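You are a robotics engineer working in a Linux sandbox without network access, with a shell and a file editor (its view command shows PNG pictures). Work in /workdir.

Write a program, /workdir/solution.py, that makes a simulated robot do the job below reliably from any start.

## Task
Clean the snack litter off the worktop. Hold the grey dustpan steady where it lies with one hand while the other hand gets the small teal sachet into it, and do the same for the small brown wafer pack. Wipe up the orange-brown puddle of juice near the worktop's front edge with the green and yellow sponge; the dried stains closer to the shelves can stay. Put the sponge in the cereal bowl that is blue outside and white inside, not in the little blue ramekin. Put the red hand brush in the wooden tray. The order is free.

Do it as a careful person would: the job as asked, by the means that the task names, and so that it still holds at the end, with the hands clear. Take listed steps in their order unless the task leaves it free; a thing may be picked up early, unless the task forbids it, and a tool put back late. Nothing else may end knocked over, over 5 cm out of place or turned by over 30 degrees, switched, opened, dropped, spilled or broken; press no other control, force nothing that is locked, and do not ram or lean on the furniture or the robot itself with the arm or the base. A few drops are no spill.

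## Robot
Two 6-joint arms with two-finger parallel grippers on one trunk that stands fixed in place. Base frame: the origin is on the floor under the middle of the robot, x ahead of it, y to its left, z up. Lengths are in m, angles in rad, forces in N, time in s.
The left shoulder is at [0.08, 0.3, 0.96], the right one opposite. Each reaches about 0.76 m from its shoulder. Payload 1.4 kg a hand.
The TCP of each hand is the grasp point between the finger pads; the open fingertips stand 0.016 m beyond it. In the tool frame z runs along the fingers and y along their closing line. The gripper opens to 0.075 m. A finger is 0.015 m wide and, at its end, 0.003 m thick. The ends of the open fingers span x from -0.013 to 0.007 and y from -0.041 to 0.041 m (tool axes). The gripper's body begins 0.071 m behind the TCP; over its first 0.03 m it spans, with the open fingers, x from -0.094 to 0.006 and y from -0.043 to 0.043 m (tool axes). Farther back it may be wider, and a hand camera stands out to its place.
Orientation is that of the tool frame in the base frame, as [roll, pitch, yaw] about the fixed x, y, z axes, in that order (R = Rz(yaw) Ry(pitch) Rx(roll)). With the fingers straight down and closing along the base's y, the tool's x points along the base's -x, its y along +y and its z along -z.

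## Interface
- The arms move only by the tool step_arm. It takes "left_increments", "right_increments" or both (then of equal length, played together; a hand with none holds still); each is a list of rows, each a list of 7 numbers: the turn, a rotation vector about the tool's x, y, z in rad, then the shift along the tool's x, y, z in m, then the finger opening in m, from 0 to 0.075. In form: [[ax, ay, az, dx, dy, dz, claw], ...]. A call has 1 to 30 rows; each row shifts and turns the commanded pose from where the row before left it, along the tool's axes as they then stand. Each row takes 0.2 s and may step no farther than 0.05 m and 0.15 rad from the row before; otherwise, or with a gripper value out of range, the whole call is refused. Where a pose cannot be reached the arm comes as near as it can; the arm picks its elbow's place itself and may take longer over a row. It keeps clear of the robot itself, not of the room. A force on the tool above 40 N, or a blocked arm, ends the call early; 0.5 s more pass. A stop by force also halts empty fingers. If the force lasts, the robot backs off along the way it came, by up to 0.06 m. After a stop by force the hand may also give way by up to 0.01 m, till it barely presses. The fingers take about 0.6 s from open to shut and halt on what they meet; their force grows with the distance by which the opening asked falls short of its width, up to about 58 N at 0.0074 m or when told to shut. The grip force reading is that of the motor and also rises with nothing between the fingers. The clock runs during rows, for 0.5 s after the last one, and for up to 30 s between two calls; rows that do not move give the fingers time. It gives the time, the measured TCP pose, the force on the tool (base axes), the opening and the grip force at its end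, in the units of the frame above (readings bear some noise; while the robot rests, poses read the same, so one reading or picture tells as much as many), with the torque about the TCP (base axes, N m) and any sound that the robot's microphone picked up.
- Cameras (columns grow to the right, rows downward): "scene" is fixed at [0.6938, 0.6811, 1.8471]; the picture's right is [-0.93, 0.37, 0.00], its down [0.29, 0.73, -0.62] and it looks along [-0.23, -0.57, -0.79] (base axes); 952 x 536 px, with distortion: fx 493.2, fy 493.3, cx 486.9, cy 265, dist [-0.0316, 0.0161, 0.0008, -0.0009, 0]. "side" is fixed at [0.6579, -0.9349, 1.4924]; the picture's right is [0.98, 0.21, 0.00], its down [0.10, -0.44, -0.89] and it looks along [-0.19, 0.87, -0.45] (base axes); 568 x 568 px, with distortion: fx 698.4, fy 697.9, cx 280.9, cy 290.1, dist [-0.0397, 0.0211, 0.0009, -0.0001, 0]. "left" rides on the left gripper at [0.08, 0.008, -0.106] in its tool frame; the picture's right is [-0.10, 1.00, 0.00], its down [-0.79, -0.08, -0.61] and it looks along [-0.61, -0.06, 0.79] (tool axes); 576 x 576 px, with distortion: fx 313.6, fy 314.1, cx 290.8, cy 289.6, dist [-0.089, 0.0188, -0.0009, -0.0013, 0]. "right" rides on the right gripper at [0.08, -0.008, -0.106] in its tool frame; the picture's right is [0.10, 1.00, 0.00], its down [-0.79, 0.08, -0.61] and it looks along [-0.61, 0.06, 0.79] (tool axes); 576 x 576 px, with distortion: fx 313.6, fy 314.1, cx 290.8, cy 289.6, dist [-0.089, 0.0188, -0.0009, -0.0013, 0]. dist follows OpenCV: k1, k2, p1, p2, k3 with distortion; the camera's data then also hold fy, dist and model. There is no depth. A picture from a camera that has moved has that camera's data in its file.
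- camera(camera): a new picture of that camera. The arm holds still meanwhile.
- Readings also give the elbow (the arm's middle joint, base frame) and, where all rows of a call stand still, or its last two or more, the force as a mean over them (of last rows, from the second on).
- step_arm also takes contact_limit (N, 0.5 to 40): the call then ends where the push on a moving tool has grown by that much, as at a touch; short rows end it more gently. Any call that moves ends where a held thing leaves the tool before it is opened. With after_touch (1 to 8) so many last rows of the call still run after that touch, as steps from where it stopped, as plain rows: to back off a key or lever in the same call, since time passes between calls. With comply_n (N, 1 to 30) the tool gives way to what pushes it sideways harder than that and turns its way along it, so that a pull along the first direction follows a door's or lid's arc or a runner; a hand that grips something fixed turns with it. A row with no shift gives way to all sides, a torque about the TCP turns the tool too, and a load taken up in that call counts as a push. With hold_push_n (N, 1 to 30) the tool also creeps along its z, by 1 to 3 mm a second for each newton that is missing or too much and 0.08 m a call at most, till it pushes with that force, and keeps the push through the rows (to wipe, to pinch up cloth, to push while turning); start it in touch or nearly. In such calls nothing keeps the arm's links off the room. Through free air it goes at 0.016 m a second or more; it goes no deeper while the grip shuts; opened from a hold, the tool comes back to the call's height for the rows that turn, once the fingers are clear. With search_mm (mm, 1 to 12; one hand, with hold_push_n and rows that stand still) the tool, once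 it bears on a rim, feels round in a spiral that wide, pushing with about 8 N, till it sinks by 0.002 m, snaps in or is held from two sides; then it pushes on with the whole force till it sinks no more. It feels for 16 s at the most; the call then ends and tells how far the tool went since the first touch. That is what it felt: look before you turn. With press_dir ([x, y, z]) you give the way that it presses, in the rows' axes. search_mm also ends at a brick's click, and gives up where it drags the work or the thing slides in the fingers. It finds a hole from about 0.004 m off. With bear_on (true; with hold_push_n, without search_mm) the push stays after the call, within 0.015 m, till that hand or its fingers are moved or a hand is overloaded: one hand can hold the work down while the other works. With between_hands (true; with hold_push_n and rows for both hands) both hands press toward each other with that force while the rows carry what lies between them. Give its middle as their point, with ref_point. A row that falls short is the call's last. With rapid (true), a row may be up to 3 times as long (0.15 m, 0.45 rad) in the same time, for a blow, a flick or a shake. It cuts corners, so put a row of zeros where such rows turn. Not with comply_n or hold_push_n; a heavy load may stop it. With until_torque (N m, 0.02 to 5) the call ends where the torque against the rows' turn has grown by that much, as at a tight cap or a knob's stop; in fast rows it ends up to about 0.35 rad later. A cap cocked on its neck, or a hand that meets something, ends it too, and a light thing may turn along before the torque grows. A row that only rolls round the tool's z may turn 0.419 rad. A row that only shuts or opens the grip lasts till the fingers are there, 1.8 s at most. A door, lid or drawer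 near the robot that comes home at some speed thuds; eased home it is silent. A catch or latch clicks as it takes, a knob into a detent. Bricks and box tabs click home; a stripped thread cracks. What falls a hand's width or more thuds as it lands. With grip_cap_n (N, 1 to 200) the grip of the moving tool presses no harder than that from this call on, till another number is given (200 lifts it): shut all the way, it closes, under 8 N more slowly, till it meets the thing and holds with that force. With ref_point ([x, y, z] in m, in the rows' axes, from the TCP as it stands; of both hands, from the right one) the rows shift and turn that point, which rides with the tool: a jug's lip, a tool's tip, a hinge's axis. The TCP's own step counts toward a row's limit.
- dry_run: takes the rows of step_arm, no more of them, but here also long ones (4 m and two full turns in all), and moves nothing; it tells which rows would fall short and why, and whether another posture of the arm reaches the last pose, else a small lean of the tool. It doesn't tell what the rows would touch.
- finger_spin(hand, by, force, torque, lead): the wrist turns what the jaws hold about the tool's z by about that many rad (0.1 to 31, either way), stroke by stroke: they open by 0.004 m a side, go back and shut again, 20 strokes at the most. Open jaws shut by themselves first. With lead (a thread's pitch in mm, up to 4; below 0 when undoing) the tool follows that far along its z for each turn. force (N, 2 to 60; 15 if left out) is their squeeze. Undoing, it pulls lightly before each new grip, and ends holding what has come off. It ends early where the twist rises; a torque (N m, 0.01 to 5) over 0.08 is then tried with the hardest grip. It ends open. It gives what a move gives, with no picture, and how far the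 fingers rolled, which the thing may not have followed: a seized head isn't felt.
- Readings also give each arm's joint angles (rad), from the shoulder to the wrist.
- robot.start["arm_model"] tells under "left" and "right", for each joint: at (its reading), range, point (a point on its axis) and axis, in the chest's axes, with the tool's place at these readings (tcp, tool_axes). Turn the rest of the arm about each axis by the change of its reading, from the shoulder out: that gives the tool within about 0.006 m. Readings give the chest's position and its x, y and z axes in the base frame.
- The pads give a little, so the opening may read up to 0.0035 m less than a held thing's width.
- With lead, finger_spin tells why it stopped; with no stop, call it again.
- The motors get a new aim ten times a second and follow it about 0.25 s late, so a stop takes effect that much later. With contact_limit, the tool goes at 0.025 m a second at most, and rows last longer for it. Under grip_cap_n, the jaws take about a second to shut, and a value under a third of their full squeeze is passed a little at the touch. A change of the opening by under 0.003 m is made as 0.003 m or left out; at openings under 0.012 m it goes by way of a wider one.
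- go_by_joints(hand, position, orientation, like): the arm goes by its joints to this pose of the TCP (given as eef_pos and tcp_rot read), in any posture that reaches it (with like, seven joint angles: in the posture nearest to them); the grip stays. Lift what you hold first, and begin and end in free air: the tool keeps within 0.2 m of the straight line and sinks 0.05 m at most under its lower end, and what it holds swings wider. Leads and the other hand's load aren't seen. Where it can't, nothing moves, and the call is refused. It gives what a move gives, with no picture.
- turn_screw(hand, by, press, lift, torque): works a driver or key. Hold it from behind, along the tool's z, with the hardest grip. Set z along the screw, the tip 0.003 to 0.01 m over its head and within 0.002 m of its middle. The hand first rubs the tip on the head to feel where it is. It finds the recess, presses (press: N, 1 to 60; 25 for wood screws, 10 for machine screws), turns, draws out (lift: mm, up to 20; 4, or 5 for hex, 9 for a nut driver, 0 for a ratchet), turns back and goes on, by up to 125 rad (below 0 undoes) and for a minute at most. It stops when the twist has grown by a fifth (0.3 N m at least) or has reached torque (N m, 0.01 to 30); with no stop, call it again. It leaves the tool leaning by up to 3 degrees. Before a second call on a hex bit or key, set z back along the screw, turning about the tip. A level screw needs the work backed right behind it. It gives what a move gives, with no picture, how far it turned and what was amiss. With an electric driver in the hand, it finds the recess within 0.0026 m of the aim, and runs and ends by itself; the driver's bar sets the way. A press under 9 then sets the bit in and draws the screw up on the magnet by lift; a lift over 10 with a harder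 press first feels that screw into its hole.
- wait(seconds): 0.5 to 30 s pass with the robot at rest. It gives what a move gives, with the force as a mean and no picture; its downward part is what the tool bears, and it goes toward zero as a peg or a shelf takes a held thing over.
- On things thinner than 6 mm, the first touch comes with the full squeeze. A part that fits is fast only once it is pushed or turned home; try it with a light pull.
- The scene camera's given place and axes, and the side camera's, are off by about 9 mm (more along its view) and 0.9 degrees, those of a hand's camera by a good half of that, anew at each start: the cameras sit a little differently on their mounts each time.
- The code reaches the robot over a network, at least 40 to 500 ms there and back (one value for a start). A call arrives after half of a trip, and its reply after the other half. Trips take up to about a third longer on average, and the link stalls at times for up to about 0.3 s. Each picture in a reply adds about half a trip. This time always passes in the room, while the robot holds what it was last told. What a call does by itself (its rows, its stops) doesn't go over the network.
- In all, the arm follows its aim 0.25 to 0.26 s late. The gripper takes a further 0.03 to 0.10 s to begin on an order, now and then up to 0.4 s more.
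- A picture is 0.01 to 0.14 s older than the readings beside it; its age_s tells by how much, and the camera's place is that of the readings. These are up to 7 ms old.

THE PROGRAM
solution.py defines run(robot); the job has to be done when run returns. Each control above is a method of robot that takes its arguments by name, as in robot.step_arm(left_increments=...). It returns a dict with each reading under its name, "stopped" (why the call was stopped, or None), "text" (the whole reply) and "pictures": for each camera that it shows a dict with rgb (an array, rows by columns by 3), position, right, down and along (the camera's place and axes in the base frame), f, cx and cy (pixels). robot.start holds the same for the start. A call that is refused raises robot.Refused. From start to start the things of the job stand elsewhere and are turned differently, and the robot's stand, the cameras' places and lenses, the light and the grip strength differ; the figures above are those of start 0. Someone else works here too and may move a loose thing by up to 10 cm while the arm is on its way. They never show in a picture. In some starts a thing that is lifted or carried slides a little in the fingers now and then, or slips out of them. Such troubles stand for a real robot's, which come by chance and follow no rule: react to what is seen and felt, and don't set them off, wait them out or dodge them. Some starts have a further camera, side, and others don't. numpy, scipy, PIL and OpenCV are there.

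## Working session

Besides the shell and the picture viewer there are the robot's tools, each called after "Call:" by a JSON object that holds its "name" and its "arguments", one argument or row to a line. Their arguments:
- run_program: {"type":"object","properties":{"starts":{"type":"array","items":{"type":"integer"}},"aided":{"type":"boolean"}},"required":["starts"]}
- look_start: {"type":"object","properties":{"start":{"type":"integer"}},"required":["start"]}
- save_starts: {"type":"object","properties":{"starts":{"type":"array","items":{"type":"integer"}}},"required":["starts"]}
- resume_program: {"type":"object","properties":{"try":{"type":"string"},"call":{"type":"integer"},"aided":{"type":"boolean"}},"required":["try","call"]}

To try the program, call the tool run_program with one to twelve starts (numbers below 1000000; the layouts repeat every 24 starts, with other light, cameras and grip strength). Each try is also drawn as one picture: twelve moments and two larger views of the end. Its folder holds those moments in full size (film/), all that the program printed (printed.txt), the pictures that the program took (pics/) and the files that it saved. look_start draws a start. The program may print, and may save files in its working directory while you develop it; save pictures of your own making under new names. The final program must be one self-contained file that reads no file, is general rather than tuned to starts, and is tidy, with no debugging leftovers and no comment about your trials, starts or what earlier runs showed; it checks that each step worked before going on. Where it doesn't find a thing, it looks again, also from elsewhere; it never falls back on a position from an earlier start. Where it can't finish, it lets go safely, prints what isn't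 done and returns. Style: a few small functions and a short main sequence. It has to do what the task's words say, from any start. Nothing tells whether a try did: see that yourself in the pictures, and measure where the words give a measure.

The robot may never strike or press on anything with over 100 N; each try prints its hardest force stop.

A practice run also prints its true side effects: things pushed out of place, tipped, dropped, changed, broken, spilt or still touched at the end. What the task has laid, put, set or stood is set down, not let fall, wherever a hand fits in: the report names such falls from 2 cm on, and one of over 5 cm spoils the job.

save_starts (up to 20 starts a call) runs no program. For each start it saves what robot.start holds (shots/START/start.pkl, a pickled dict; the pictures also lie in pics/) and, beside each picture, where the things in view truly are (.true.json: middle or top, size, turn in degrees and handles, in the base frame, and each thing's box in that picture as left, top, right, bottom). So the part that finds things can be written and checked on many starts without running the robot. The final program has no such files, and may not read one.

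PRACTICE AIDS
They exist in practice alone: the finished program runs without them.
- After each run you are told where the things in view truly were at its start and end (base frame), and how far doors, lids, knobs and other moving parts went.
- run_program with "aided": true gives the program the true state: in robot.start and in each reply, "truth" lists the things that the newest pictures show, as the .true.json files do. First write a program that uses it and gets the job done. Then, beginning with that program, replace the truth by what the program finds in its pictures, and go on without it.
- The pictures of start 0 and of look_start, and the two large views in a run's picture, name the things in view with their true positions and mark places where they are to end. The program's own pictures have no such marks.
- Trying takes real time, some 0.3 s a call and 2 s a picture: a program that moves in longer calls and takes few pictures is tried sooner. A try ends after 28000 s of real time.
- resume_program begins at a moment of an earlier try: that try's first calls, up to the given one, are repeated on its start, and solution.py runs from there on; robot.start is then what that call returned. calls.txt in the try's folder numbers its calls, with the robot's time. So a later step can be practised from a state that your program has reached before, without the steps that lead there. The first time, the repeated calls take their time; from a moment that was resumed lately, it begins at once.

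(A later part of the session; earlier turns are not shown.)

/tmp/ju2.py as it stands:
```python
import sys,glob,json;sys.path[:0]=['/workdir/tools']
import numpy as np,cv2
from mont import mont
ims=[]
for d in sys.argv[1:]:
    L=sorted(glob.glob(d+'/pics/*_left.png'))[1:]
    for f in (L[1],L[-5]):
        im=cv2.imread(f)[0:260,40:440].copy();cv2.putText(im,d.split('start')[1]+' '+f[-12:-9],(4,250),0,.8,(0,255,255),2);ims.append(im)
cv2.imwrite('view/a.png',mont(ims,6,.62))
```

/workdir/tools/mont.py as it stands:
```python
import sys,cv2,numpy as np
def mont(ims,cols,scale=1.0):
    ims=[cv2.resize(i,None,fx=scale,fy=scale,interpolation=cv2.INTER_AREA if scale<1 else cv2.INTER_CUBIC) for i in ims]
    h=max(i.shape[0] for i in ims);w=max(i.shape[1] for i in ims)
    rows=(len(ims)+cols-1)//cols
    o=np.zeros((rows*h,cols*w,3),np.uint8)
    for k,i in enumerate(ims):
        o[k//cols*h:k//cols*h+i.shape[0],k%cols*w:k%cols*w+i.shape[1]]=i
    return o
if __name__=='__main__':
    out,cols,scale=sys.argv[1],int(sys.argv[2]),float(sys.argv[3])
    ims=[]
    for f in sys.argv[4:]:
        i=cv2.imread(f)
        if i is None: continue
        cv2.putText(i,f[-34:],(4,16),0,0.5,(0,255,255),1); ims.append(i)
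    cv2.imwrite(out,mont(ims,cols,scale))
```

View /workdir/view/a.png

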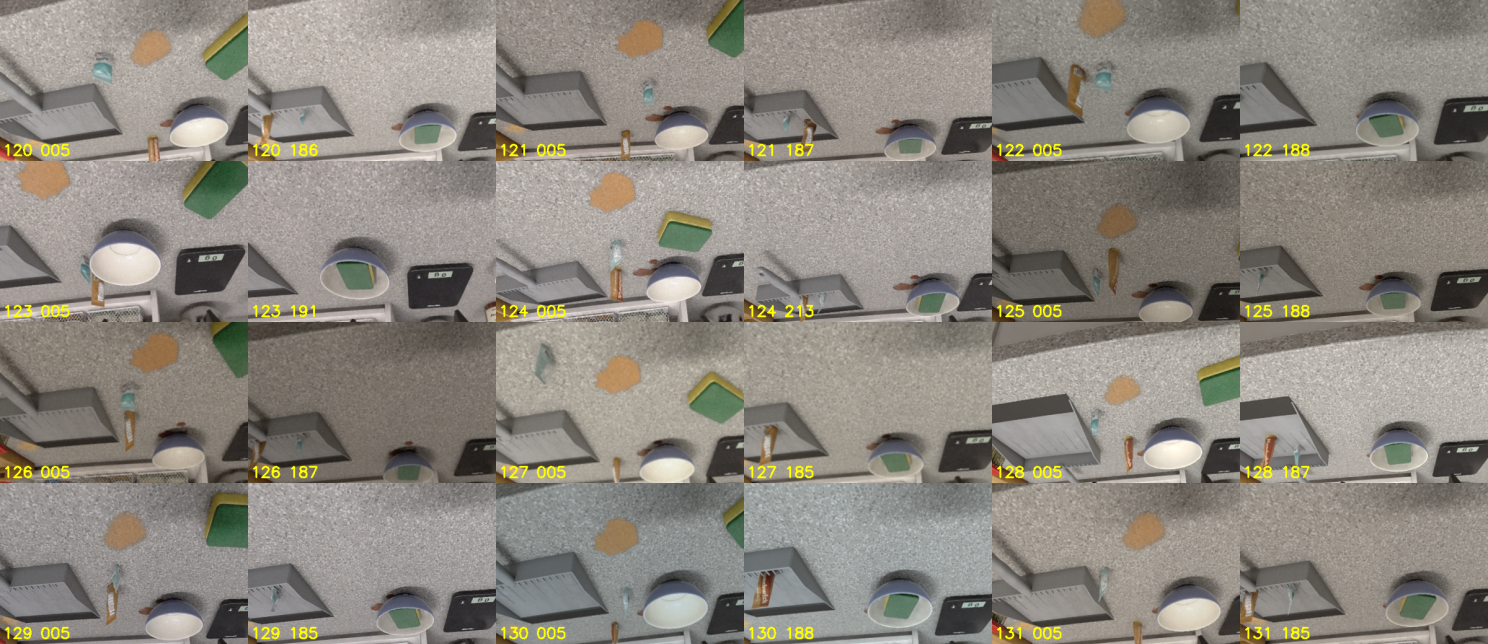

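View /workdir/runs/030_start124/film.png

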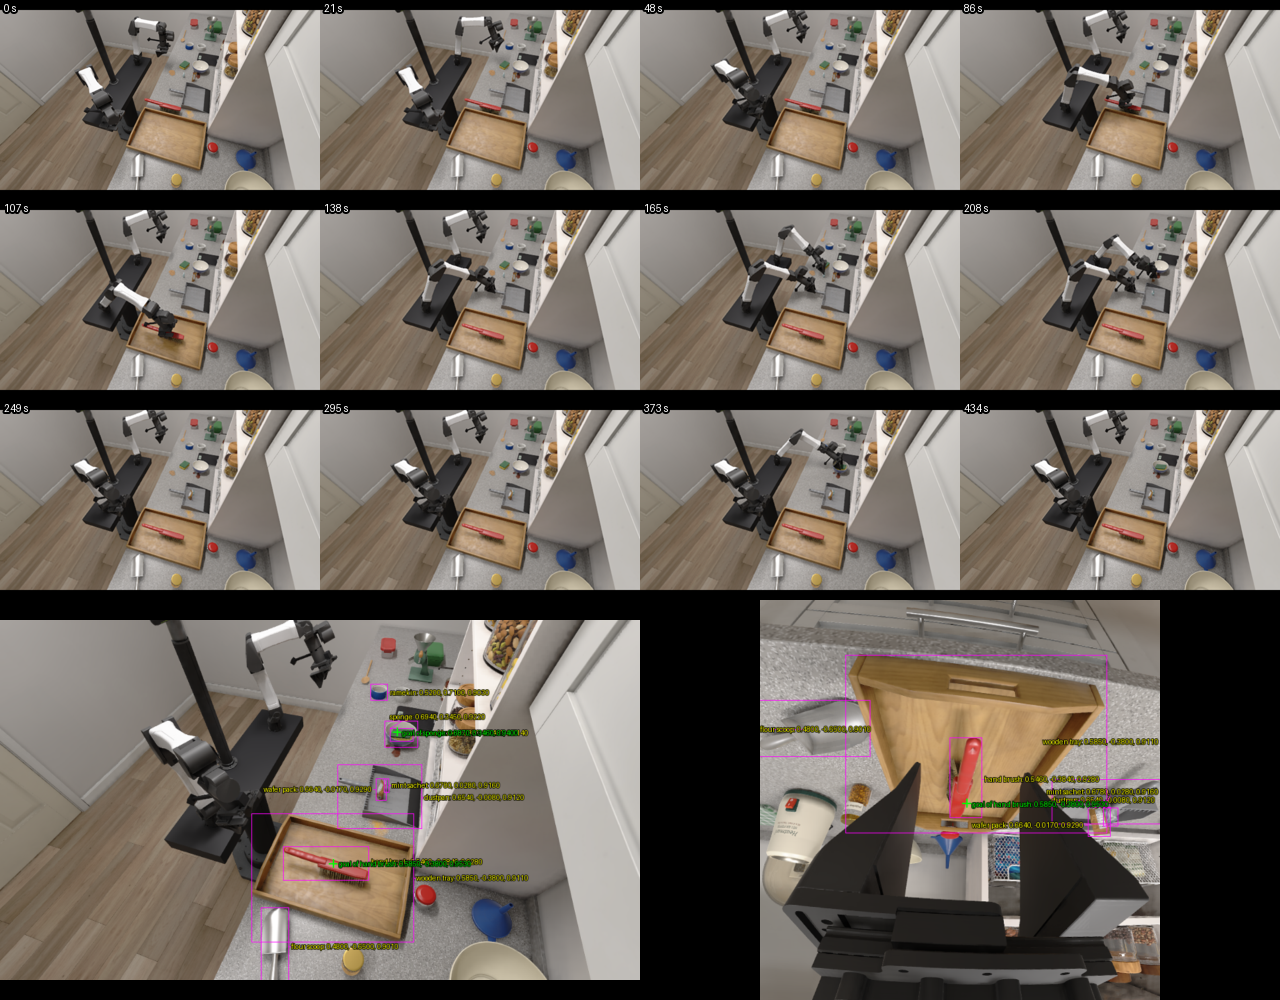

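Call:
{"name": "run_program", "arguments": {
  "starts": [132,133,134,135,136,137,138,139,140,141,142,143]
}}

```text
start 132: the program ran to its end; ended at 398 s after 177 calls; force stops 0; side effects: none; picture: runs/031_start132/film.png
truly, at the start (base frame, m): dustpan middle [0.542, 0.05, 0.912], turned 0.0 degrees; mint sachet middle [0.571, 0.267, 0.913], turned 63.0 degrees; wafer pack middle [0.517, 0.339, 0.927], turned 177.0 degrees; sponge middle [0.454, 0.442, 0.896]; cereal bowl middle [0.657, 0.416, 0.914], turned -89.0 degrees; hand brush middle [0.625, -0.127, 0.919], turned -178.0 degrees; wooden tray middle [0.585, -0.33, 0.911], turned 0.0 degrees; flour scoop middle [0.48, -0.6, 0.901], turned -70.0 degrees; middle pantry counter cupboard door middle [0.397, 0.175, 0.495], turned to 0.0 degrees (shut 0.0, open 94.0); kitchen scale tare button middle [0.664, 0.535, 0.899], slid to -0.0 (shut 0.0, open 0.002)
truly, at the end (base frame, m): dustpan middle [0.542, 0.048, 0.912], turned 0.0 degrees; mint sachet middle [0.588, 0.08, 0.916]; wafer pack middle [0.542, 0.045, 0.93]; sponge middle [0.66, 0.418, 0.921]; cereal bowl middle [0.657, 0.416, 0.914], turned -89.0 degrees; hand brush middle [0.59, -0.336, 0.928], turned -178.0 degrees; wooden tray middle [0.585, -0.33, 0.911], turned 0.0 degrees; flour scoop middle [0.48, -0.6, 0.901], turned -70.0 degrees; kitchen scale tare button middle [0.664, 0.535, 0.899], slid to -0.0 (shut 0.0, open 0.002); jar lid middle [0.7, -0.58, 0.972], turned -90.0 degrees
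truly, parts that move: middle pantry counter cupboard door turns from 0 (shut) to 94 (open) degrees: 0 at the start, 0 to 0 on the way, 0 at the end; kitchen scale tare button slides from 0 (shut) to 2 (open) mm: -0 at the start, -0 to -0 on the way, -0 at the end; top right pantry counter drawer slides from 0 (shut) to 705 (open) mm: 0 at the start, 0 to 0 on the way, 0 at the end; dial turns from 0 (shut) to 355 (open) degrees: 0 at the start, 0 to 0 on the way, 0 at the end; second right pantry counter drawer slides from 0 (shut) to 705 (open) mm: 0 at the start, 0 to 0 on the way, 0 at the end; left pantry counter cupboard door turns from 0 (shut) to 94 (open) degrees: 0 at the start, 0 to 0 on the way, 0 at the end

start 133: the program ran to its end; ended at 446 s after 203 calls; force stops 0; side effects: none; picture: runs/031_start133/film.png
truly, at the start (base frame, m): dustpan middle [0.534, -0.034, 0.912], turned 3.0 degrees; mint sachet middle [0.591, 0.155, 0.913], turned 168.0 degrees; wafer pack middle [0.723, 0.217, 0.927], turned -5.0 degrees; sponge middle [0.451, 0.375, 0.896]; cereal bowl middle [0.601, 0.305, 0.914], turned -97.0 degrees; hand brush middle [0.479, -0.225, 0.919], turned 0.0 degrees; wooden tray middle [0.585, -0.43, 0.911], turned 0.0 degrees; flour scoop middle [0.48, -0.7, 0.901], turned -70.0 degrees; ramekin middle [0.52, 0.66, 0.903], turned -90.0 degrees
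truly, at the end (base frame, m): dustpan middle [0.535, -0.034, 0.912], turned 3.0 degrees; mint sachet middle [0.55, -0.09, 0.916]; wafer pack middle [0.529, -0.001, 0.929]; sponge middle [0.601, 0.304, 0.92], turned 172.0 degrees; cereal bowl middle [0.601, 0.305, 0.914], turned -97.0 degrees; hand brush middle [0.544, -0.435, 0.928], turned 0.0 degrees; wooden tray middle [0.585, -0.43, 0.911], turned 0.0 degrees; ramekin middle [0.52, 0.66, 0.903], turned -90.0 degrees; flour scoop middle [0.48, -0.7, 0.901], turned -70.0 degrees; kitchen scale tare button middle [0.664, 0.435, 0.899], slid to -0.0 (shut 0.0, open 0.002)
truly, parts that move: kitchen scale tare button slides from 0 (shut) to 2 (open) mm: -0 at the start, -0 to -0 on the way, -0 at the end; top right pantry counter drawer slides from 0 (shut) to 705 (open) mm: 0 at the start, 0 to 0 on the way, 0 at the end; dial turns from 0 (shut) to 355 (open) degrees: 0 at the start, 0 to 0 on the way, 0 at the end; middle pantry counter cupboard door turns from 0 (shut) to 94 (open) degrees: 0 at the start, 0 to 0 on the way, 0 at the end; left pantry counter cupboard door turns from 0 (shut) to 94 (open) degrees: 0 at the start, 0 to 0 on the way, 0 at the end

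start 134: the program ran to its end; ended at 364 s after 177 calls; force stops 0; side effects: none; picture: runs/031_start134/film.png
truly, at the start (base frame, m): dustpan middle [0.542, -0.05, 0.912], turned 0.0 degrees; mint sachet middle [0.533, 0.184, 0.913], turned 30.0 degrees; wafer pack middle [0.643, 0.149, 0.927], turned -140.0 degrees; sponge middle [0.416, 0.397, 0.896]; cereal bowl middle [0.67, 0.273, 0.914], turned -170.0 degrees; hand brush middle [0.479, -0.225, 0.919], turned 0.0 degrees; wooden tray middle [0.585, -0.43, 0.911], turned 0.0 degrees; flour scoop middle [0.48, -0.7, 0.901], turned -70.0 degrees; ramekin middle [0.52, 0.66, 0.903], turned -90.0 degrees
truly, at the end (base frame, m): dustpan middle [0.542, -0.052, 0.912], turned 1.0 degrees; mint sachet middle [0.554, -0.047, 0.916]; wafer pack middle [0.531, -0.103, 0.929]; sponge middle [0.664, 0.274, 0.921]; cereal bowl middle [0.67, 0.273, 0.914], turned -171.0 degrees; hand brush middle [0.549, -0.441, 0.928], turned 0.0 degrees; wooden tray middle [0.585, -0.43, 0.911], turned 0.0 degrees; ramekin middle [0.52, 0.66, 0.903], turned -90.0 degrees; flour scoop middle [0.48, -0.7, 0.901], turned -70.0 degrees; kitchen scale tare button middle [0.664, 0.435, 0.899], slid to -0.0 (shut 0.0, open 0.002)
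truly, parts that move: kitchen scale tare button slides from 0 (shut) to 2 (open) mm: -0 at the start, -0 to -0 on the way, -0 at the end; dial turns from 0 (shut) to 355 (open) degrees: 0 at the start, 0 to 0 on the way, 0 at the end; left pantry counter cupboard door turns from 0 (shut) to 94 (open) degrees: 0 at the start, 0 to 0 on the way, 0 at the end; middle pantry counter cupboard door turns from 0 (shut) to 94 (open) degrees: 0 at the start, 0 to 0 on the way, 0 at the end

start 135: the program ran to its end; ended at 411 s after 174 calls; force stops 0; side effects: none; picture: runs/031_start135/film.png
truly, at the start (base frame, m): dustpan middle [0.542, 0.1, 0.912], turned 0.0 degrees; mint sachet middle [0.525, 0.307, 0.913], turned 149.0 degrees; wafer pack middle [0.623, 0.257, 0.927], turned -19.0 degrees; sponge middle [0.411, 0.554, 0.896]; cereal bowl middle [0.612, 0.441, 0.914], turned 173.0 degrees; hand brush middle [0.587, -0.069, 0.919], turned -176.0 degrees; wooden tray middle [0.585, -0.28, 0.911], turned 0.0 degrees; flour scoop middle [0.48, -0.55, 0.901], turned -70.0 degrees; cereal bowl middle [0.5, -0.78, 0.914], turned -90.0 degrees
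truly, at the end (base frame, m): dustpan middle [0.543, 0.101, 0.912], turned 0.0 degrees; mint sachet middle [0.568, 0.14, 0.917]; wafer pack middle [0.548, 0.094, 0.93]; sponge middle [0.614, 0.443, 0.921]; cereal bowl middle [0.612, 0.441, 0.914], turned 173.0 degrees; hand brush middle [0.589, -0.283, 0.928], turned -176.0 degrees; wooden tray middle [0.585, -0.28, 0.911], turned 0.0 degrees; flour scoop middle [0.48, -0.55, 0.901], turned -70.0 degrees; jar lid middle [0.7, -0.53, 0.972], turned -90.0 degrees
truly, parts that move: kitchen scale tare button slides from 0 (shut) to 2 (open) mm: -0 at the start, -0 to -0 on the way, -0 at the end; dial turns from 0 (shut) to 355 (open) degrees: 0 at the start, 0 to 0 on the way, 0 at the end; middle pantry counter cupboard door turns from 0 (shut) to 94 (open) degrees: 0 at the start, 0 to 0 on the way, 0 at the end; left pantry counter cupboard door turns from 0 (shut) to 94 (open) degrees: 0 at the start, 0 to 0 on the way, 0 at the end

start 136: the program ran to its end; ended at 400 s after 178 calls; force stops 0; side effects: none; picture: runs/031_start136/film.png
truly, at the start (base frame, m): dustpan middle [0.542, 0.05, 0.912], turned 0.0 degrees; mint sachet middle [0.599, 0.235, 0.913], turned -132.0 degrees; wafer pack middle [0.679, 0.218, 0.927], turned -146.0 degrees; sponge middle [0.441, 0.414, 0.896]; cereal bowl middle [0.644, 0.368, 0.914], turned 108.0 degrees; hand brush middle [0.554, -0.128, 0.919], turned -178.0 degrees; wooden tray middle [0.585, -0.33, 0.911], turned 0.0 degrees; flour scoop middle [0.48, -0.6, 0.901], turned -70.0 degrees
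truly, at the end (base frame, m): dustpan middle [0.543, 0.048, 0.912], turned 1.0 degrees; mint sachet middle [0.563, 0.089, 0.916]; wafer pack middle [0.549, 0.0, 0.929]; sponge middle [0.646, 0.369, 0.921], turned 1.0 degrees; cereal bowl middle [0.644, 0.368, 0.914], turned 108.0 degrees; hand brush middle [0.59, -0.332, 0.928], turned -179.0 degrees; wooden tray middle [0.585, -0.33, 0.911], turned 0.0 degrees; flour scoop middle [0.48, -0.6, 0.901], turned -70.0 degrees; kitchen scale tare button middle [0.664, 0.535, 0.899], slid to -0.0 (shut 0.0, open 0.002)
truly, parts that move: kitchen scale tare button slides from 0 (shut) to 2 (open) mm: -0 at the start, -0 to -0 on the way, -0 at the end; dial turns from 0 (shut) to 355 (open) degrees: 0 at the start, 0 to 0 on the way, 0 at the end; middle pantry counter cupboard door turns from 0 (shut) to 94 (open) degrees: 0 at the start, 0 to 0 on the way, 0 at the end

start 137: the program ran to its end; ended at 376 s after 176 calls; force stops 0; side effects: none; picture: runs/031_start137/film.png
truly, at the start (base frame, m): dustpan middle [0.492, 0.0, 0.912], turned 0.0 degrees; mint sachet middle [0.522, 0.175, 0.913], turned 143.0 degrees; wafer pack middle [0.676, 0.18, 0.927], turned -154.0 degrees; sponge middle [0.423, 0.482, 0.896]; cereal bowl middle [0.632, 0.352, 0.914], turned 84.0 degrees; hand brush middle [0.429, -0.175, 0.919], turned 0.0 degrees; wooden tray middle [0.535, -0.38, 0.911], turned 0.0 degrees; flour scoop middle [0.43, -0.65, 0.901], turned -70.0 degrees; kitchen scale tare button middle [0.614, 0.485, 0.899], slid to -0.0 (shut 0.0, open 0.002)
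truly, at the end (base frame, m): dustpan middle [0.492, -0.004, 0.912], turned 0.0 degrees; mint sachet middle [0.511, 0.001, 0.917]; wafer pack middle [0.469, 0.008, 0.9]; sponge middle [0.633, 0.354, 0.921], turned -157.0 degrees; cereal bowl middle [0.632, 0.352, 0.914], turned 84.0 degrees; hand brush middle [0.538, -0.383, 0.928], turned 0.0 degrees; wooden tray middle [0.535, -0.38, 0.911], turned 0.0 degrees; flour scoop middle [0.43, -0.65, 0.901], turned -70.0 degrees; kitchen scale tare button middle [0.614, 0.485, 0.899], slid to -0.0 (shut 0.0, open 0.002); ramekin middle [0.47, 0.71, 0.903], turned -90.0 degrees; jar lid middle [0.65, -0.63, 0.972], turned -90.0 degrees
truly, parts that move: kitchen scale tare button slides from 0 (shut) to 2 (open) mm: -0 at the start, -0 to -0 on the way, -0 at the end; dial turns from 0 (shut) to 355 (open) degrees: 0 at the start, 0 to 0 on the way, 0 at the end; middle pantry counter cupboard door turns from 0 (shut) to 94 (open) degrees: 0 at the start, 0 to 0 on the way, 0 at the end

start 138: the program ran to its end; ended at 378 s after 177 calls; force stops 0; side effects: none; picture: runs/031_start138/film.png
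truly, at the start (base frame, m): dustpan middle [0.542, 0.05, 0.912], turned 0.0 degrees; mint sachet middle [0.536, 0.201, 0.913], turned -89.0 degrees; wafer pack middle [0.695, 0.203, 0.927], turned -18.0 degrees; sponge middle [0.519, 0.417, 0.896]; cereal bowl middle [0.675, 0.365, 0.914], turned 111.0 degrees; hand brush middle [0.497, -0.121, 0.919], turned -1.0 degrees; wooden tray middle [0.585, -0.33, 0.911], turned 0.0 degrees; flour scoop middle [0.48, -0.6, 0.901], turned -70.0 degrees
truly, at the end (base frame, m): dustpan middle [0.543, 0.049, 0.912], turned 1.0 degrees; mint sachet middle [0.535, 0.089, 0.916]; wafer pack middle [0.537, 0.005, 0.929]; sponge middle [0.676, 0.364, 0.921], turned -171.0 degrees; cereal bowl middle [0.675, 0.365, 0.914], turned 111.0 degrees; hand brush middle [0.545, -0.331, 0.928], turned -1.0 degrees; wooden tray middle [0.585, -0.33, 0.911], turned 0.0 degrees; flour scoop middle [0.48, -0.6, 0.901], turned -70.0 degrees; kitchen scale tare button middle [0.664, 0.535, 0.899], slid to -0.0 (shut 0.0, open 0.002); jar lid middle [0.7, -0.58, 0.972], turned -90.0 degrees
truly, parts that move: kitchen scale tare button slides from 0 (shut) to 2 (open) mm: -0 at the start, -0 to -0 on the way, -0 at the end; top right pantry counter drawer slides from 0 (shut) to 705 (open) mm: 0 at the start, 0 to 0 on the way, 0 at the end; dial turns from 0 (shut) to 355 (open) degrees: 0 at the start, 0 to 0 on the way, 0 at the end; middle pantry counter cupboard door turns from 0 (shut) to 94 (open) degrees: 0 at the start, 0 to 0 on the way, 0 at the end

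start 139: the program ran to its end; ended at 427 s after 195 calls; force stops 0; side effects: none; picture: runs/031_start139/film.png
truly, at the start (base frame, m): dustpan middle [0.548, -0.031, 0.912], turned 2.0 degrees; mint sachet middle [0.533, 0.162, 0.913], turned 153.0 degrees; wafer pack middle [0.532, 0.235, 0.927], turned -12.0 degrees; sponge middle [0.42, 0.432, 0.896]; cereal bowl middle [0.642, 0.304, 0.914], turned -178.0 degrees; hand brush middle [0.646, -0.215, 0.919], turned 178.0 degrees; wooden tray middle [0.585, -0.43, 0.911], turned 0.0 degrees; flour scoop middle [0.48, -0.7, 0.901], turned -70.0 degrees; ramekin middle [0.52, 0.66, 0.903], turned -90.0 degrees
truly, at the end (base frame, m): dustpan middle [0.549, -0.035, 0.912], turned 3.0 degrees; mint sachet middle [0.566, 0.004, 0.917]; wafer pack middle [0.556, -0.08, 0.93]; sponge middle [0.643, 0.305, 0.921]; cereal bowl middle [0.642, 0.304, 0.914], turned -178.0 degrees; hand brush middle [0.588, -0.436, 0.928], turned 178.0 degrees; wooden tray middle [0.585, -0.43, 0.911], turned 0.0 degrees; ramekin middle [0.52, 0.66, 0.903], turned -90.0 degrees; flour scoop middle [0.48, -0.7, 0.901], turned -70.0 degrees; kitchen scale tare button middle [0.664, 0.435, 0.899], slid to -0.0 (shut 0.0, open 0.002)
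truly, parts that move: kitchen scale tare button slides from 0 (shut) to 2 (open) mm: -0 at the start, -0 to -0 on the way, -0 at the end; dial turns from 0 (shut) to 355 (open) degrees: 0 at the start, 0 to 0 on the way, 0 at the end

start 140: the program ran to its end; ended at 369 s after 174 calls; force stops 0; side effects: none; picture: runs/031_start140/film.png
truly, at the start (base frame, m): dustpan middle [0.487, 0.063, 0.912], turned -2.0 degrees; mint sachet middle [0.525, 0.267, 0.913], turned 10.0 degrees; wafer pack middle [0.723, 0.199, 0.927], turned -5.0 degrees; sponge middle [0.535, 0.47, 0.896]; cereal bowl middle [0.695, 0.359, 0.914], turned 95.0 degrees; hand brush middle [0.467, -0.122, 0.919], turned -5.0 degrees; wooden tray middle [0.585, -0.33, 0.911], turned 0.0 degrees; flour scoop middle [0.48, -0.6, 0.901], turned -70.0 degrees; kitchen scale tare button middle [0.664, 0.535, 0.899], slid to -0.0 (shut 0.0, open 0.002)
truly, at the end (base frame, m): dustpan middle [0.488, 0.061, 0.912], turned -2.0 degrees; mint sachet middle [0.51, 0.061, 0.916]; wafer pack middle [0.498, 0.014, 0.929]; sponge middle [0.7, 0.359, 0.921], turned 12.0 degrees; cereal bowl middle [0.695, 0.359, 0.914], turned 95.0 degrees; hand brush middle [0.543, -0.334, 0.928], turned -5.0 degrees; wooden tray middle [0.585, -0.33, 0.911], turned 0.0 degrees; flour scoop middle [0.48, -0.6, 0.901], turned -70.0 degrees; kitchen scale tare button middle [0.664, 0.535, 0.899], slid to -0.0 (shut 0.0, open 0.002)
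truly, parts that move: kitchen scale tare button slides from 0 (shut) to 2 (open) mm: -0 at the start, -0 to -0 on the way, -0 at the end; top right pantry counter drawer slides from 0 (shut) to 705 (open) mm: 0 at the start, 0 to 0 on the way, 0 at the end; dial turns from 0 (shut) to 355 (open) degrees: 0 at the start, 0 to 0 on the way, 0 at the end; middle pantry counter cupboard door turns from 0 (shut) to 94 (open) degrees: 0 at the start, 0 to 0 on the way, 0 at the end

start 141: the program ran to its end; ended at 412 s after 178 calls; force stops 0; side effects: none; picture: runs/031_start141/film.png
truly, at the start (base frame, m): dustpan middle [0.542, 0.1, 0.912], turned 0.0 degrees; mint sachet middle [0.524, 0.318, 0.913], turned 127.0 degrees; wafer pack middle [0.73, 0.29, 0.927], turned -172.0 degrees; sponge middle [0.431, 0.613, 0.896]; cereal bowl middle [0.707, 0.426, 0.914], turned -151.0 degrees; hand brush middle [0.465, -0.053, 0.919], turned 0.0 degrees; wooden tray middle [0.585, -0.28, 0.911], turned 0.0 degrees; flour scoop middle [0.48, -0.55, 0.901], turned -70.0 degrees; cereal bowl middle [0.5, -0.78, 0.914], turned -90.0 degrees
truly, at the end (base frame, m): dustpan middle [0.542, 0.097, 0.912], turned 0.0 degrees; mint sachet middle [0.56, 0.142, 0.916]; wafer pack middle [0.54, 0.097, 0.929]; sponge middle [0.713, 0.428, 0.921], turned -157.0 degrees; cereal bowl middle [0.707, 0.426, 0.914], turned -151.0 degrees; hand brush middle [0.591, -0.284, 0.928], turned 0.0 degrees; wooden tray middle [0.585, -0.28, 0.911], turned 0.0 degrees; flour scoop middle [0.48, -0.55, 0.901], turned -70.0 degrees; jar lid middle [0.7, -0.53, 0.972], turned -90.0 degrees; kitchen scale tare button middle [0.664, 0.585, 0.899], slid to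 -0.0 (shut 0.0, open 0.002)
truly, parts that move: kitchen scale tare button slides from 0 (shut) to 2 (open) mm: -0 at the start, -0 to -0 on the way, -0 at the end; dial turns from 0 (shut) to 355 (open) degrees: 0 at the start, 0 to 0 on the way, 0 at the end; middle pantry counter cupboard door turns from 0 (shut) to 94 (open) degrees: 0 at the start, 0 to 0 on the way, 0 at the end; left pantry counter cupboard door turns from 0 (shut) to 94 (open) degrees: 0 at the start, 0 to 0 on the way, 0 at the end

start 142: the program ran to its end; ended at 457 s after 176 calls; force stops 0; side effects: none; picture: runs/031_start142/film.png
truly, at the start (base frame, m): dustpan middle [0.532, 0.002, 0.912], turned -2.0 degrees; mint sachet middle [0.513, 0.214, 0.913], turned 14.0 degrees; wafer pack middle [0.623, 0.158, 0.927], turned -179.0 degrees; sponge middle [0.378, 0.455, 0.896]; cereal bowl middle [0.661, 0.328, 0.914], turned 76.0 degrees; hand brush middle [0.596, -0.171, 0.919], turned 179.0 degrees; wooden tray middle [0.535, -0.38, 0.911], turned 0.0 degrees; flour scoop middle [0.43, -0.65, 0.901], turned -70.0 degrees
truly, at the end (base frame, m): dustpan middle [0.533, -0.001, 0.912], turned -2.0 degrees; mint sachet middle [0.557, 0.044, 0.916]; wafer pack middle [0.531, -0.044, 0.929]; sponge middle [0.662, 0.329, 0.921]; cereal bowl middle [0.661, 0.328, 0.914], turned 76.0 degrees; hand brush middle [0.547, -0.382, 0.928], turned 179.0 degrees; wooden tray middle [0.535, -0.38, 0.911], turned 0.0 degrees; flour scoop middle [0.43, -0.65, 0.901], turned -70.0 degrees; kitchen scale tare button middle [0.614, 0.485, 0.899], slid to -0.0 (shut 0.0, open 0.002); ramekin middle [0.47, 0.71, 0.903], turned -90.0 degrees; jar lid middle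 [0.65, -0.63, 0.972], turned -90.0 degrees
truly, parts that move: kitchen scale tare button slides from 0 (shut) to 2 (open) mm: -0 at the start, -0 to -0 on the way, -0 at the end; dial turns from 0 (shut) to 355 (open) degrees: 0 at the start, 0 to 0 on the way, 0 at the end; top right pantry counter drawer slides from 0 (shut) to 705 (open) mm: 0 at the start, 0 to 0 on the way, 0 at the end; left pantry counter cupboard door turns from 0 (shut) to 94 (open) degrees: 0 at the start, 0 to 0 on the way, 0 at the end; middle pantry counter cupboard door turns from 0 (shut) to 94 (open) degrees: 0 at the start, 0 to 0 on the way, 0 at the end

start 143: the program ran to its end; ended at 361 s after 177 calls; force stops 0; side effects: none; picture: runs/031_start143/film.png
truly, at the start (base frame, m): dustpan middle [0.542, 0.05, 0.912], turned 0.0 degrees; mint sachet middle [0.472, 0.209, 0.913], turned 53.0 degrees; wafer pack middle [0.726, 0.268, 0.927], turned -148.0 degrees; sponge middle [0.414, 0.45, 0.896]; cereal bowl middle [0.682, 0.39, 0.914], turned -12.0 degrees; hand brush middle [0.479, -0.125, 0.919], turned 0.0 degrees; wooden tray middle [0.585, -0.33, 0.911], turned 0.0 degrees; flour scoop middle [0.48, -0.6, 0.901], turned -70.0 degrees; kitchen scale tare button middle [0.664, 0.535, 0.899], slid to -0.0 (shut 0.0, open 0.002)
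truly, at the end (base frame, m): dustpan middle [0.544, 0.049, 0.912], turned 0.0 degrees; mint sachet middle [0.57, 0.089, 0.916]; wafer pack middle [0.566, 0.002, 0.93]; sponge middle [0.688, 0.389, 0.921], turned 5.0 degrees; cereal bowl middle [0.682, 0.39, 0.914], turned -12.0 degrees; hand brush middle [0.545, -0.333, 0.928], turned 0.0 degrees; wooden tray middle [0.585, -0.33, 0.911], turned 0.0 degrees; flour scoop middle [0.48, -0.6, 0.901], turned -70.0 degrees; kitchen scale tare button middle [0.664, 0.535, 0.899], slid to -0.0 (shut 0.0, open 0.002); jar lid middle [0.7, -0.58, 0.972], turned -90.0 degrees
truly, parts that move: kitchen scale tare button slides from 0 (shut) to 2 (open) mm: -0 at the start, -0 to -0 on the way, -0 at the end; dial turns from 0 (shut) to 355 (open) degrees: 0 at the start, 0 to 0 on the way, 0 at the end; left pantry counter cupboard door turns from 0 (shut) to 94 (open) degrees: 0 at the start, 0 to 0 on the way, 0 at the end; middle pantry counter cupboard door turns from 0 (shut) to 94 (open) degrees: 0 at the start, 0 to 0 on the way, 0 at the end
```

```bash
cd /workdir; cmp solution.py /tmp/final3.py && cmp solution.py runs/031_start143/solution.py && echo "solution unchanged"; for d in runs/030_* runs/031_*; do [ -s $d/printed.txt ] && echo "$d: $(cat $d/printed.txt)"; done; python3 /tmp/ju2.py runs/031_start13? runs/031_start14?; for s in 133 139; do echo == $s; cut -c1-110 runs/031_start$s/calls.txt | awk '{printf "%s | ", $0} NR%3==0{print ""}' | sed -n 40,70p | cut -c1-260; done
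```

```text
solution unchanged
runs/030_start124: Starting over: there is no room to look closely
== 133
118 266.7 s step_arm | 119 268.4 s step_arm | 120 269.6 s step_arm | 
121 270.6 s step_arm | 122 274.6 s step_arm | 123 276.0 s step_arm | 
124 279.9 s step_arm | 125 281.3 s step_arm | 126 282.5 s step_arm | 
127 283.8 s step_arm | 128 285.0 s step_arm | 129 291.7 s step_arm | 
130 298.4 s step_arm | 131 302.6 s step_arm | 132 305.0 s step_arm | 
133 305.1 s camera | 134 307.0 s step_arm | 135 308.6 s step_arm | 
136 310.1 s step_arm | 137 311.3 s step_arm | 138 312.3 s step_arm | 
139 319.1 s step_arm | 140 325.5 s step_arm | 141 328.0 s step_arm | 
142 328.1 s camera | 143 330.0 s step_arm | 144 331.6 s step_arm | 
145 333.0 s step_arm | 146 334.2 s step_arm | 147 335.2 s step_arm | 
148 342.0 s step_arm | 149 348.4 s step_arm | 150 350.9 s step_arm | 
151 351.0 s camera | 152 352.9 s step_arm | 153 354.5 s step_arm | 
154 355.9 s step_arm | 155 357.1 s step_arm | 156 358.2 s step_arm | 
157 364.9 s step_arm | 158 371.3 s step_arm | 159 373.8 s step_arm | 
160 373.9 s camera | 161 377.9 s step_arm | 162 378.0 s camera | 
163 380.2 s step_arm | 164 381.6 s step_arm | 165 382.9 s step_arm | 
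166 384.1 s step_arm | 167 385.1 s step_arm | 168 385.9 s step_arm | 
169 386.7 s step_arm | 170 389.9 s step_arm | 171 391.5 s step_arm | 
172 394.4 s step_arm | 173 394.5 s camera | 174 397.8 s step_arm | 
175 397.9 s camera | 176 401.6 s step_arm | 177 402.4 s step_arm | 
178 404.4 s step_arm | 179 404.5 s camera | 180 407.2 s step_arm | 
181 407.3 s camera | 182 409.9 s step_arm | 183 410.0 s camera | 
184 412.7 s step_arm | 185 412.8 s camera | 186 415.9 s step_arm | 
187 415.9 s camera | 188 420.8 s step_arm | 189 420.9 s camera | 
190 423.8 s step_arm | 191 425.2 s step_arm | 192 425.3 s camera | 
193 427.9 s step_arm | 194 428.0 s camera | 195 430.5 s step_arm | 
196 430.6 s camera | 197 433.5 s step_arm | 198 433.6 s camera | 
199 438.2 s step_arm | 200 438.3 s camera | 201 441.1 s step_arm | 
202 441.2 s camera | 203 445.9 s step_arm | 
== 139
118 269.6 s step_arm | 119 270.8 s step_arm | 120 271.8 s step_arm | 
121 275.9 s step_arm | 122 277.3 s step_arm | 123 282.2 s step_arm | 
124 283.6 s step_arm | 125 285.2 s step_arm | 126 286.4 s step_arm | 
127 287.4 s step_arm | 128 288.3 s step_arm | 129 295.0 s step_arm | 
130 301.6 s step_arm | 131 304.9 s step_arm | 132 307.3 s step_arm | 
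133 307.4 s camera | 134 309.7 s step_arm | 135 311.4 s step_arm | 
136 312.8 s step_arm | 137 314.0 s step_arm | 138 315.0 s step_arm | 
139 315.9 s step_arm | 140 322.6 s step_arm | 141 329.0 s step_arm | 
142 331.5 s step_arm | 143 331.6 s camera | 144 335.1 s step_arm | 
145 336.7 s step_arm | 146 338.1 s step_arm | 147 339.3 s step_arm | 
148 340.4 s step_arm | 149 341.2 s step_arm | 150 347.9 s step_arm | 
151 354.4 s step_arm | 152 357.4 s step_arm | 153 357.5 s camera | 
154 359.9 s step_arm | 155 360.0 s camera | 156 362.1 s step_arm | 
157 363.3 s step_arm | 158 364.4 s step_arm | 159 365.7 s step_arm | 
160 366.7 s step_arm | 161 367.5 s step_arm | 162 370.5 s step_arm | 
163 372.1 s step_arm | 164 374.8 s step_arm | 165 374.9 s camera | 
166 378.2 s step_arm | 167 378.3 s camera | 168 382.4 s step_arm | 
169 383.2 s step_arm | 170 385.2 s step_arm | 171 385.3 s camera | 
172 388.0 s step_arm | 173 388.1 s camera | 174 390.8 s step_arm | 
175 390.9 s camera | 176 393.6 s step_arm | 177 393.7 s camera | 
178 396.6 s step_arm | 179 396.7 s camera | 180 401.6 s step_arm | 
181 401.7 s camera | 182 404.6 s step_arm | 183 406.0 s step_arm | 
184 406.1 s camera | 185 408.8 s step_arm | 186 408.9 s camera | 
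187 411.4 s step_arm | 188 411.5 s camera | 189 414.4 s step_arm | 
190 414.5 s camera | 191 418.9 s step_arm | 192 419.0 s camera | 
193 421.7 s step_arm | 194 421.8 s camera | 195 426.5 s step_arm | 
```

View /workdir/view/a.png

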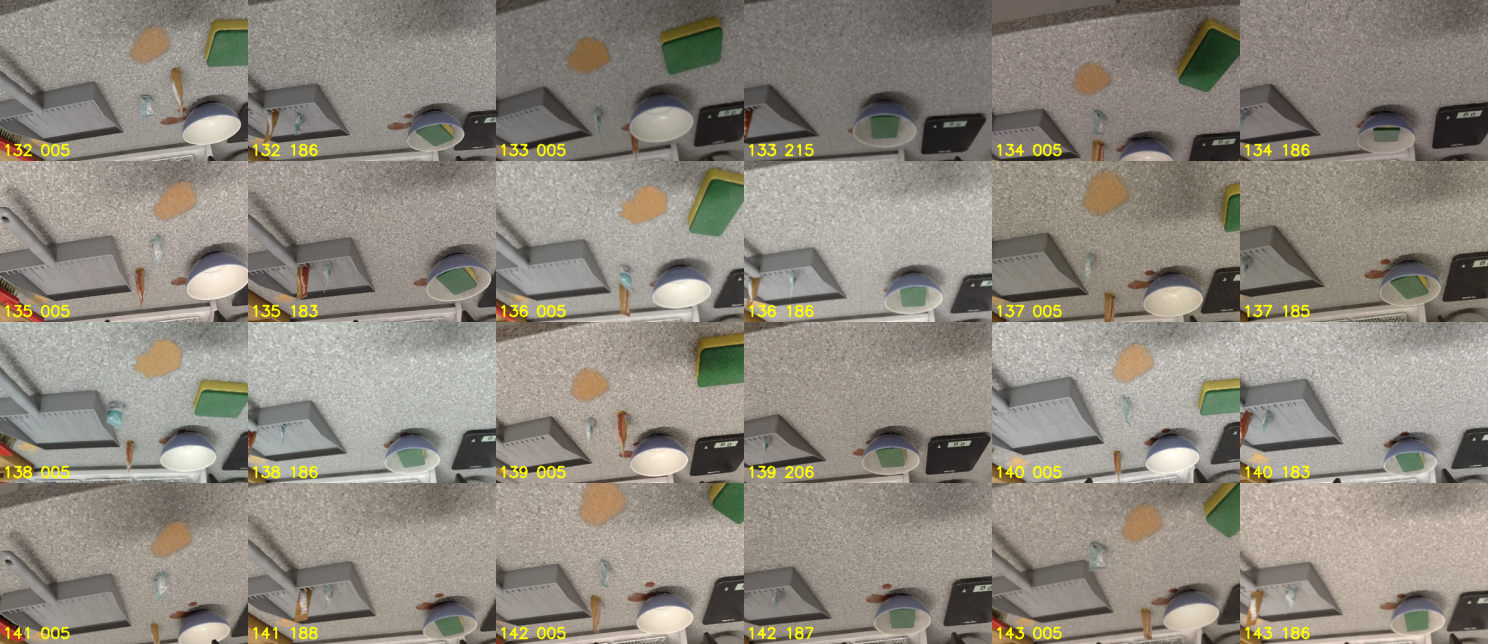

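View /workdir/runs/031_start137/film.png

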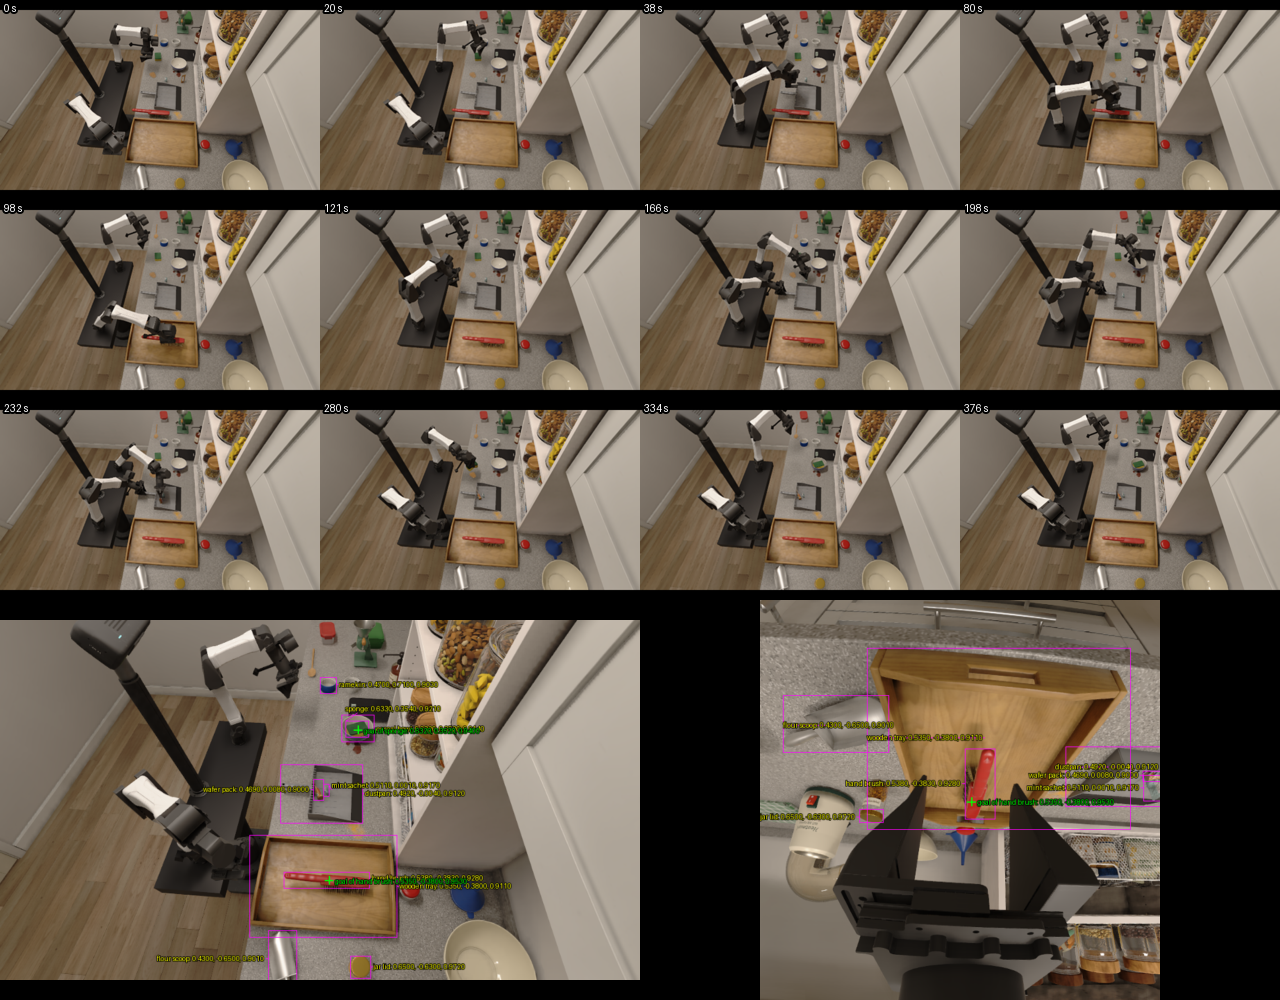

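```bash
cd /workdir && ls runs/031_start133/pics | tr '\n' ' ' | cut -c300-; echo; ls runs/031_start139/pics | tr '\n' ' '| cut -c300-; python3 - <<'E'
import sys,glob;sys.path[:0]=['tools']
import cv2
from mont import mont
ims=[]
for s,n in ((133,4),(139,3)):
    L=sorted(glob.glob(f'runs/031_start{s}/pics/*_left.png'))
    for f in L[-9-n:-9]+([L[-5]] if n==3 else []):
        im=cv2.imread(f)[:340].copy();cv2.putText(im,f'{s} {f[-12:-9]}',(4,330),0,.8,(0,255,255),2);ims.append(im)
cv2.imwrite('view/a.png',mont(ims,4,.8))
E
```

```text
png 021_right.json 021_right.png 024_right.json 024_right.png 026_right.json 026_right.png 029_right.json 029_right.png 031_right.json 031_right.png 036_right.json 036_right.png 038_right.json 038_right.png 050_right.json 050_right.png 063_right.json 063_right.png 066_right.json 066_right.png 068_right.json 068_right.png 071_right.json 071_right.png 081_left.json 081_left.png 083_left.json 083_left.png 104_left.json 104_left.png 106_left.json 106_left.png 109_left.json 109_left.png 111_left.json 111_left.png 132_left.json 132_left.png 135_left.json 135_left.png 141_left.json 141_left.png 143_left.json 143_left.png 162_left.json 162_left.png 173_left.json 173_left.png 183_left.json 183_left.png 193_left.json 193_left.png 195_left.json 195_left.png 207_left.json 207_left.png 209_left.json 209_left.png 213_left.json 213_left.png 215_left.json 215_left.png 217_left.json 217_left.png 220_left.json 220_left.png 222_left.json 222_left.png 224_left.json 224_left.png 227_right.json 227_right.png 229_right.json 229_right.png 231_right.json 231_right.png 233_right.json 233_right.png 236_right.json 236_right.png 238_right.json 238_right.png 

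png 021_right.json 021_right.png 024_right.json 024_right.png 026_right.json 026_right.png 029_right.json 029_right.png 031_right.json 031_right.png 036_right.json 036_right.png 038_right.json 038_right.png 050_right.json 050_right.png 062_right.json 062_right.png 065_right.json 065_right.png 067_right.json 067_right.png 070_right.json 070_right.png 080_left.json 080_left.png 082_left.json 082_left.png 104_left.json 104_left.png 106_left.json 106_left.png 109_left.json 109_left.png 111_left.json 111_left.png 131_left.json 131_left.png 133_left.json 133_left.png 139_left.json 139_left.png 141_left.json 141_left.png 162_left.json 162_left.png 173_left.json 173_left.png 184_left.json 184_left.png 187_left.json 187_left.png 197_left.json 197_left.png 199_left.json 199_left.png 204_left.json 204_left.png 206_left.json 206_left.png 208_left.json 208_left.png 210_left.json 210_left.png 212_left.json 212_left.png 214_left.json 214_left.png 218_right.json 218_right.png 220_right.json 220_right.png 222_right.json 222_right.png 224_right.json 224_right.png 226_right.json 226_right.png 228_right.json 228_right.png 
```

View /workdir/view/a.png

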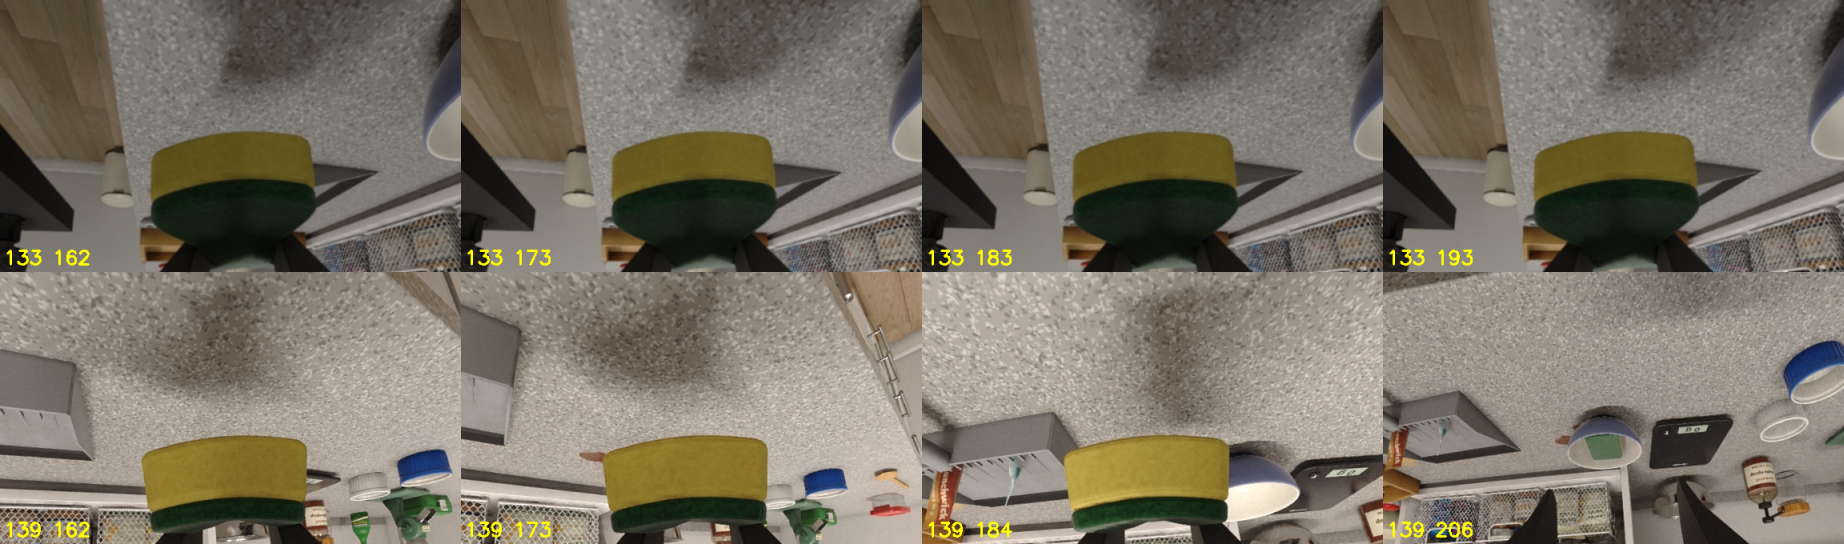

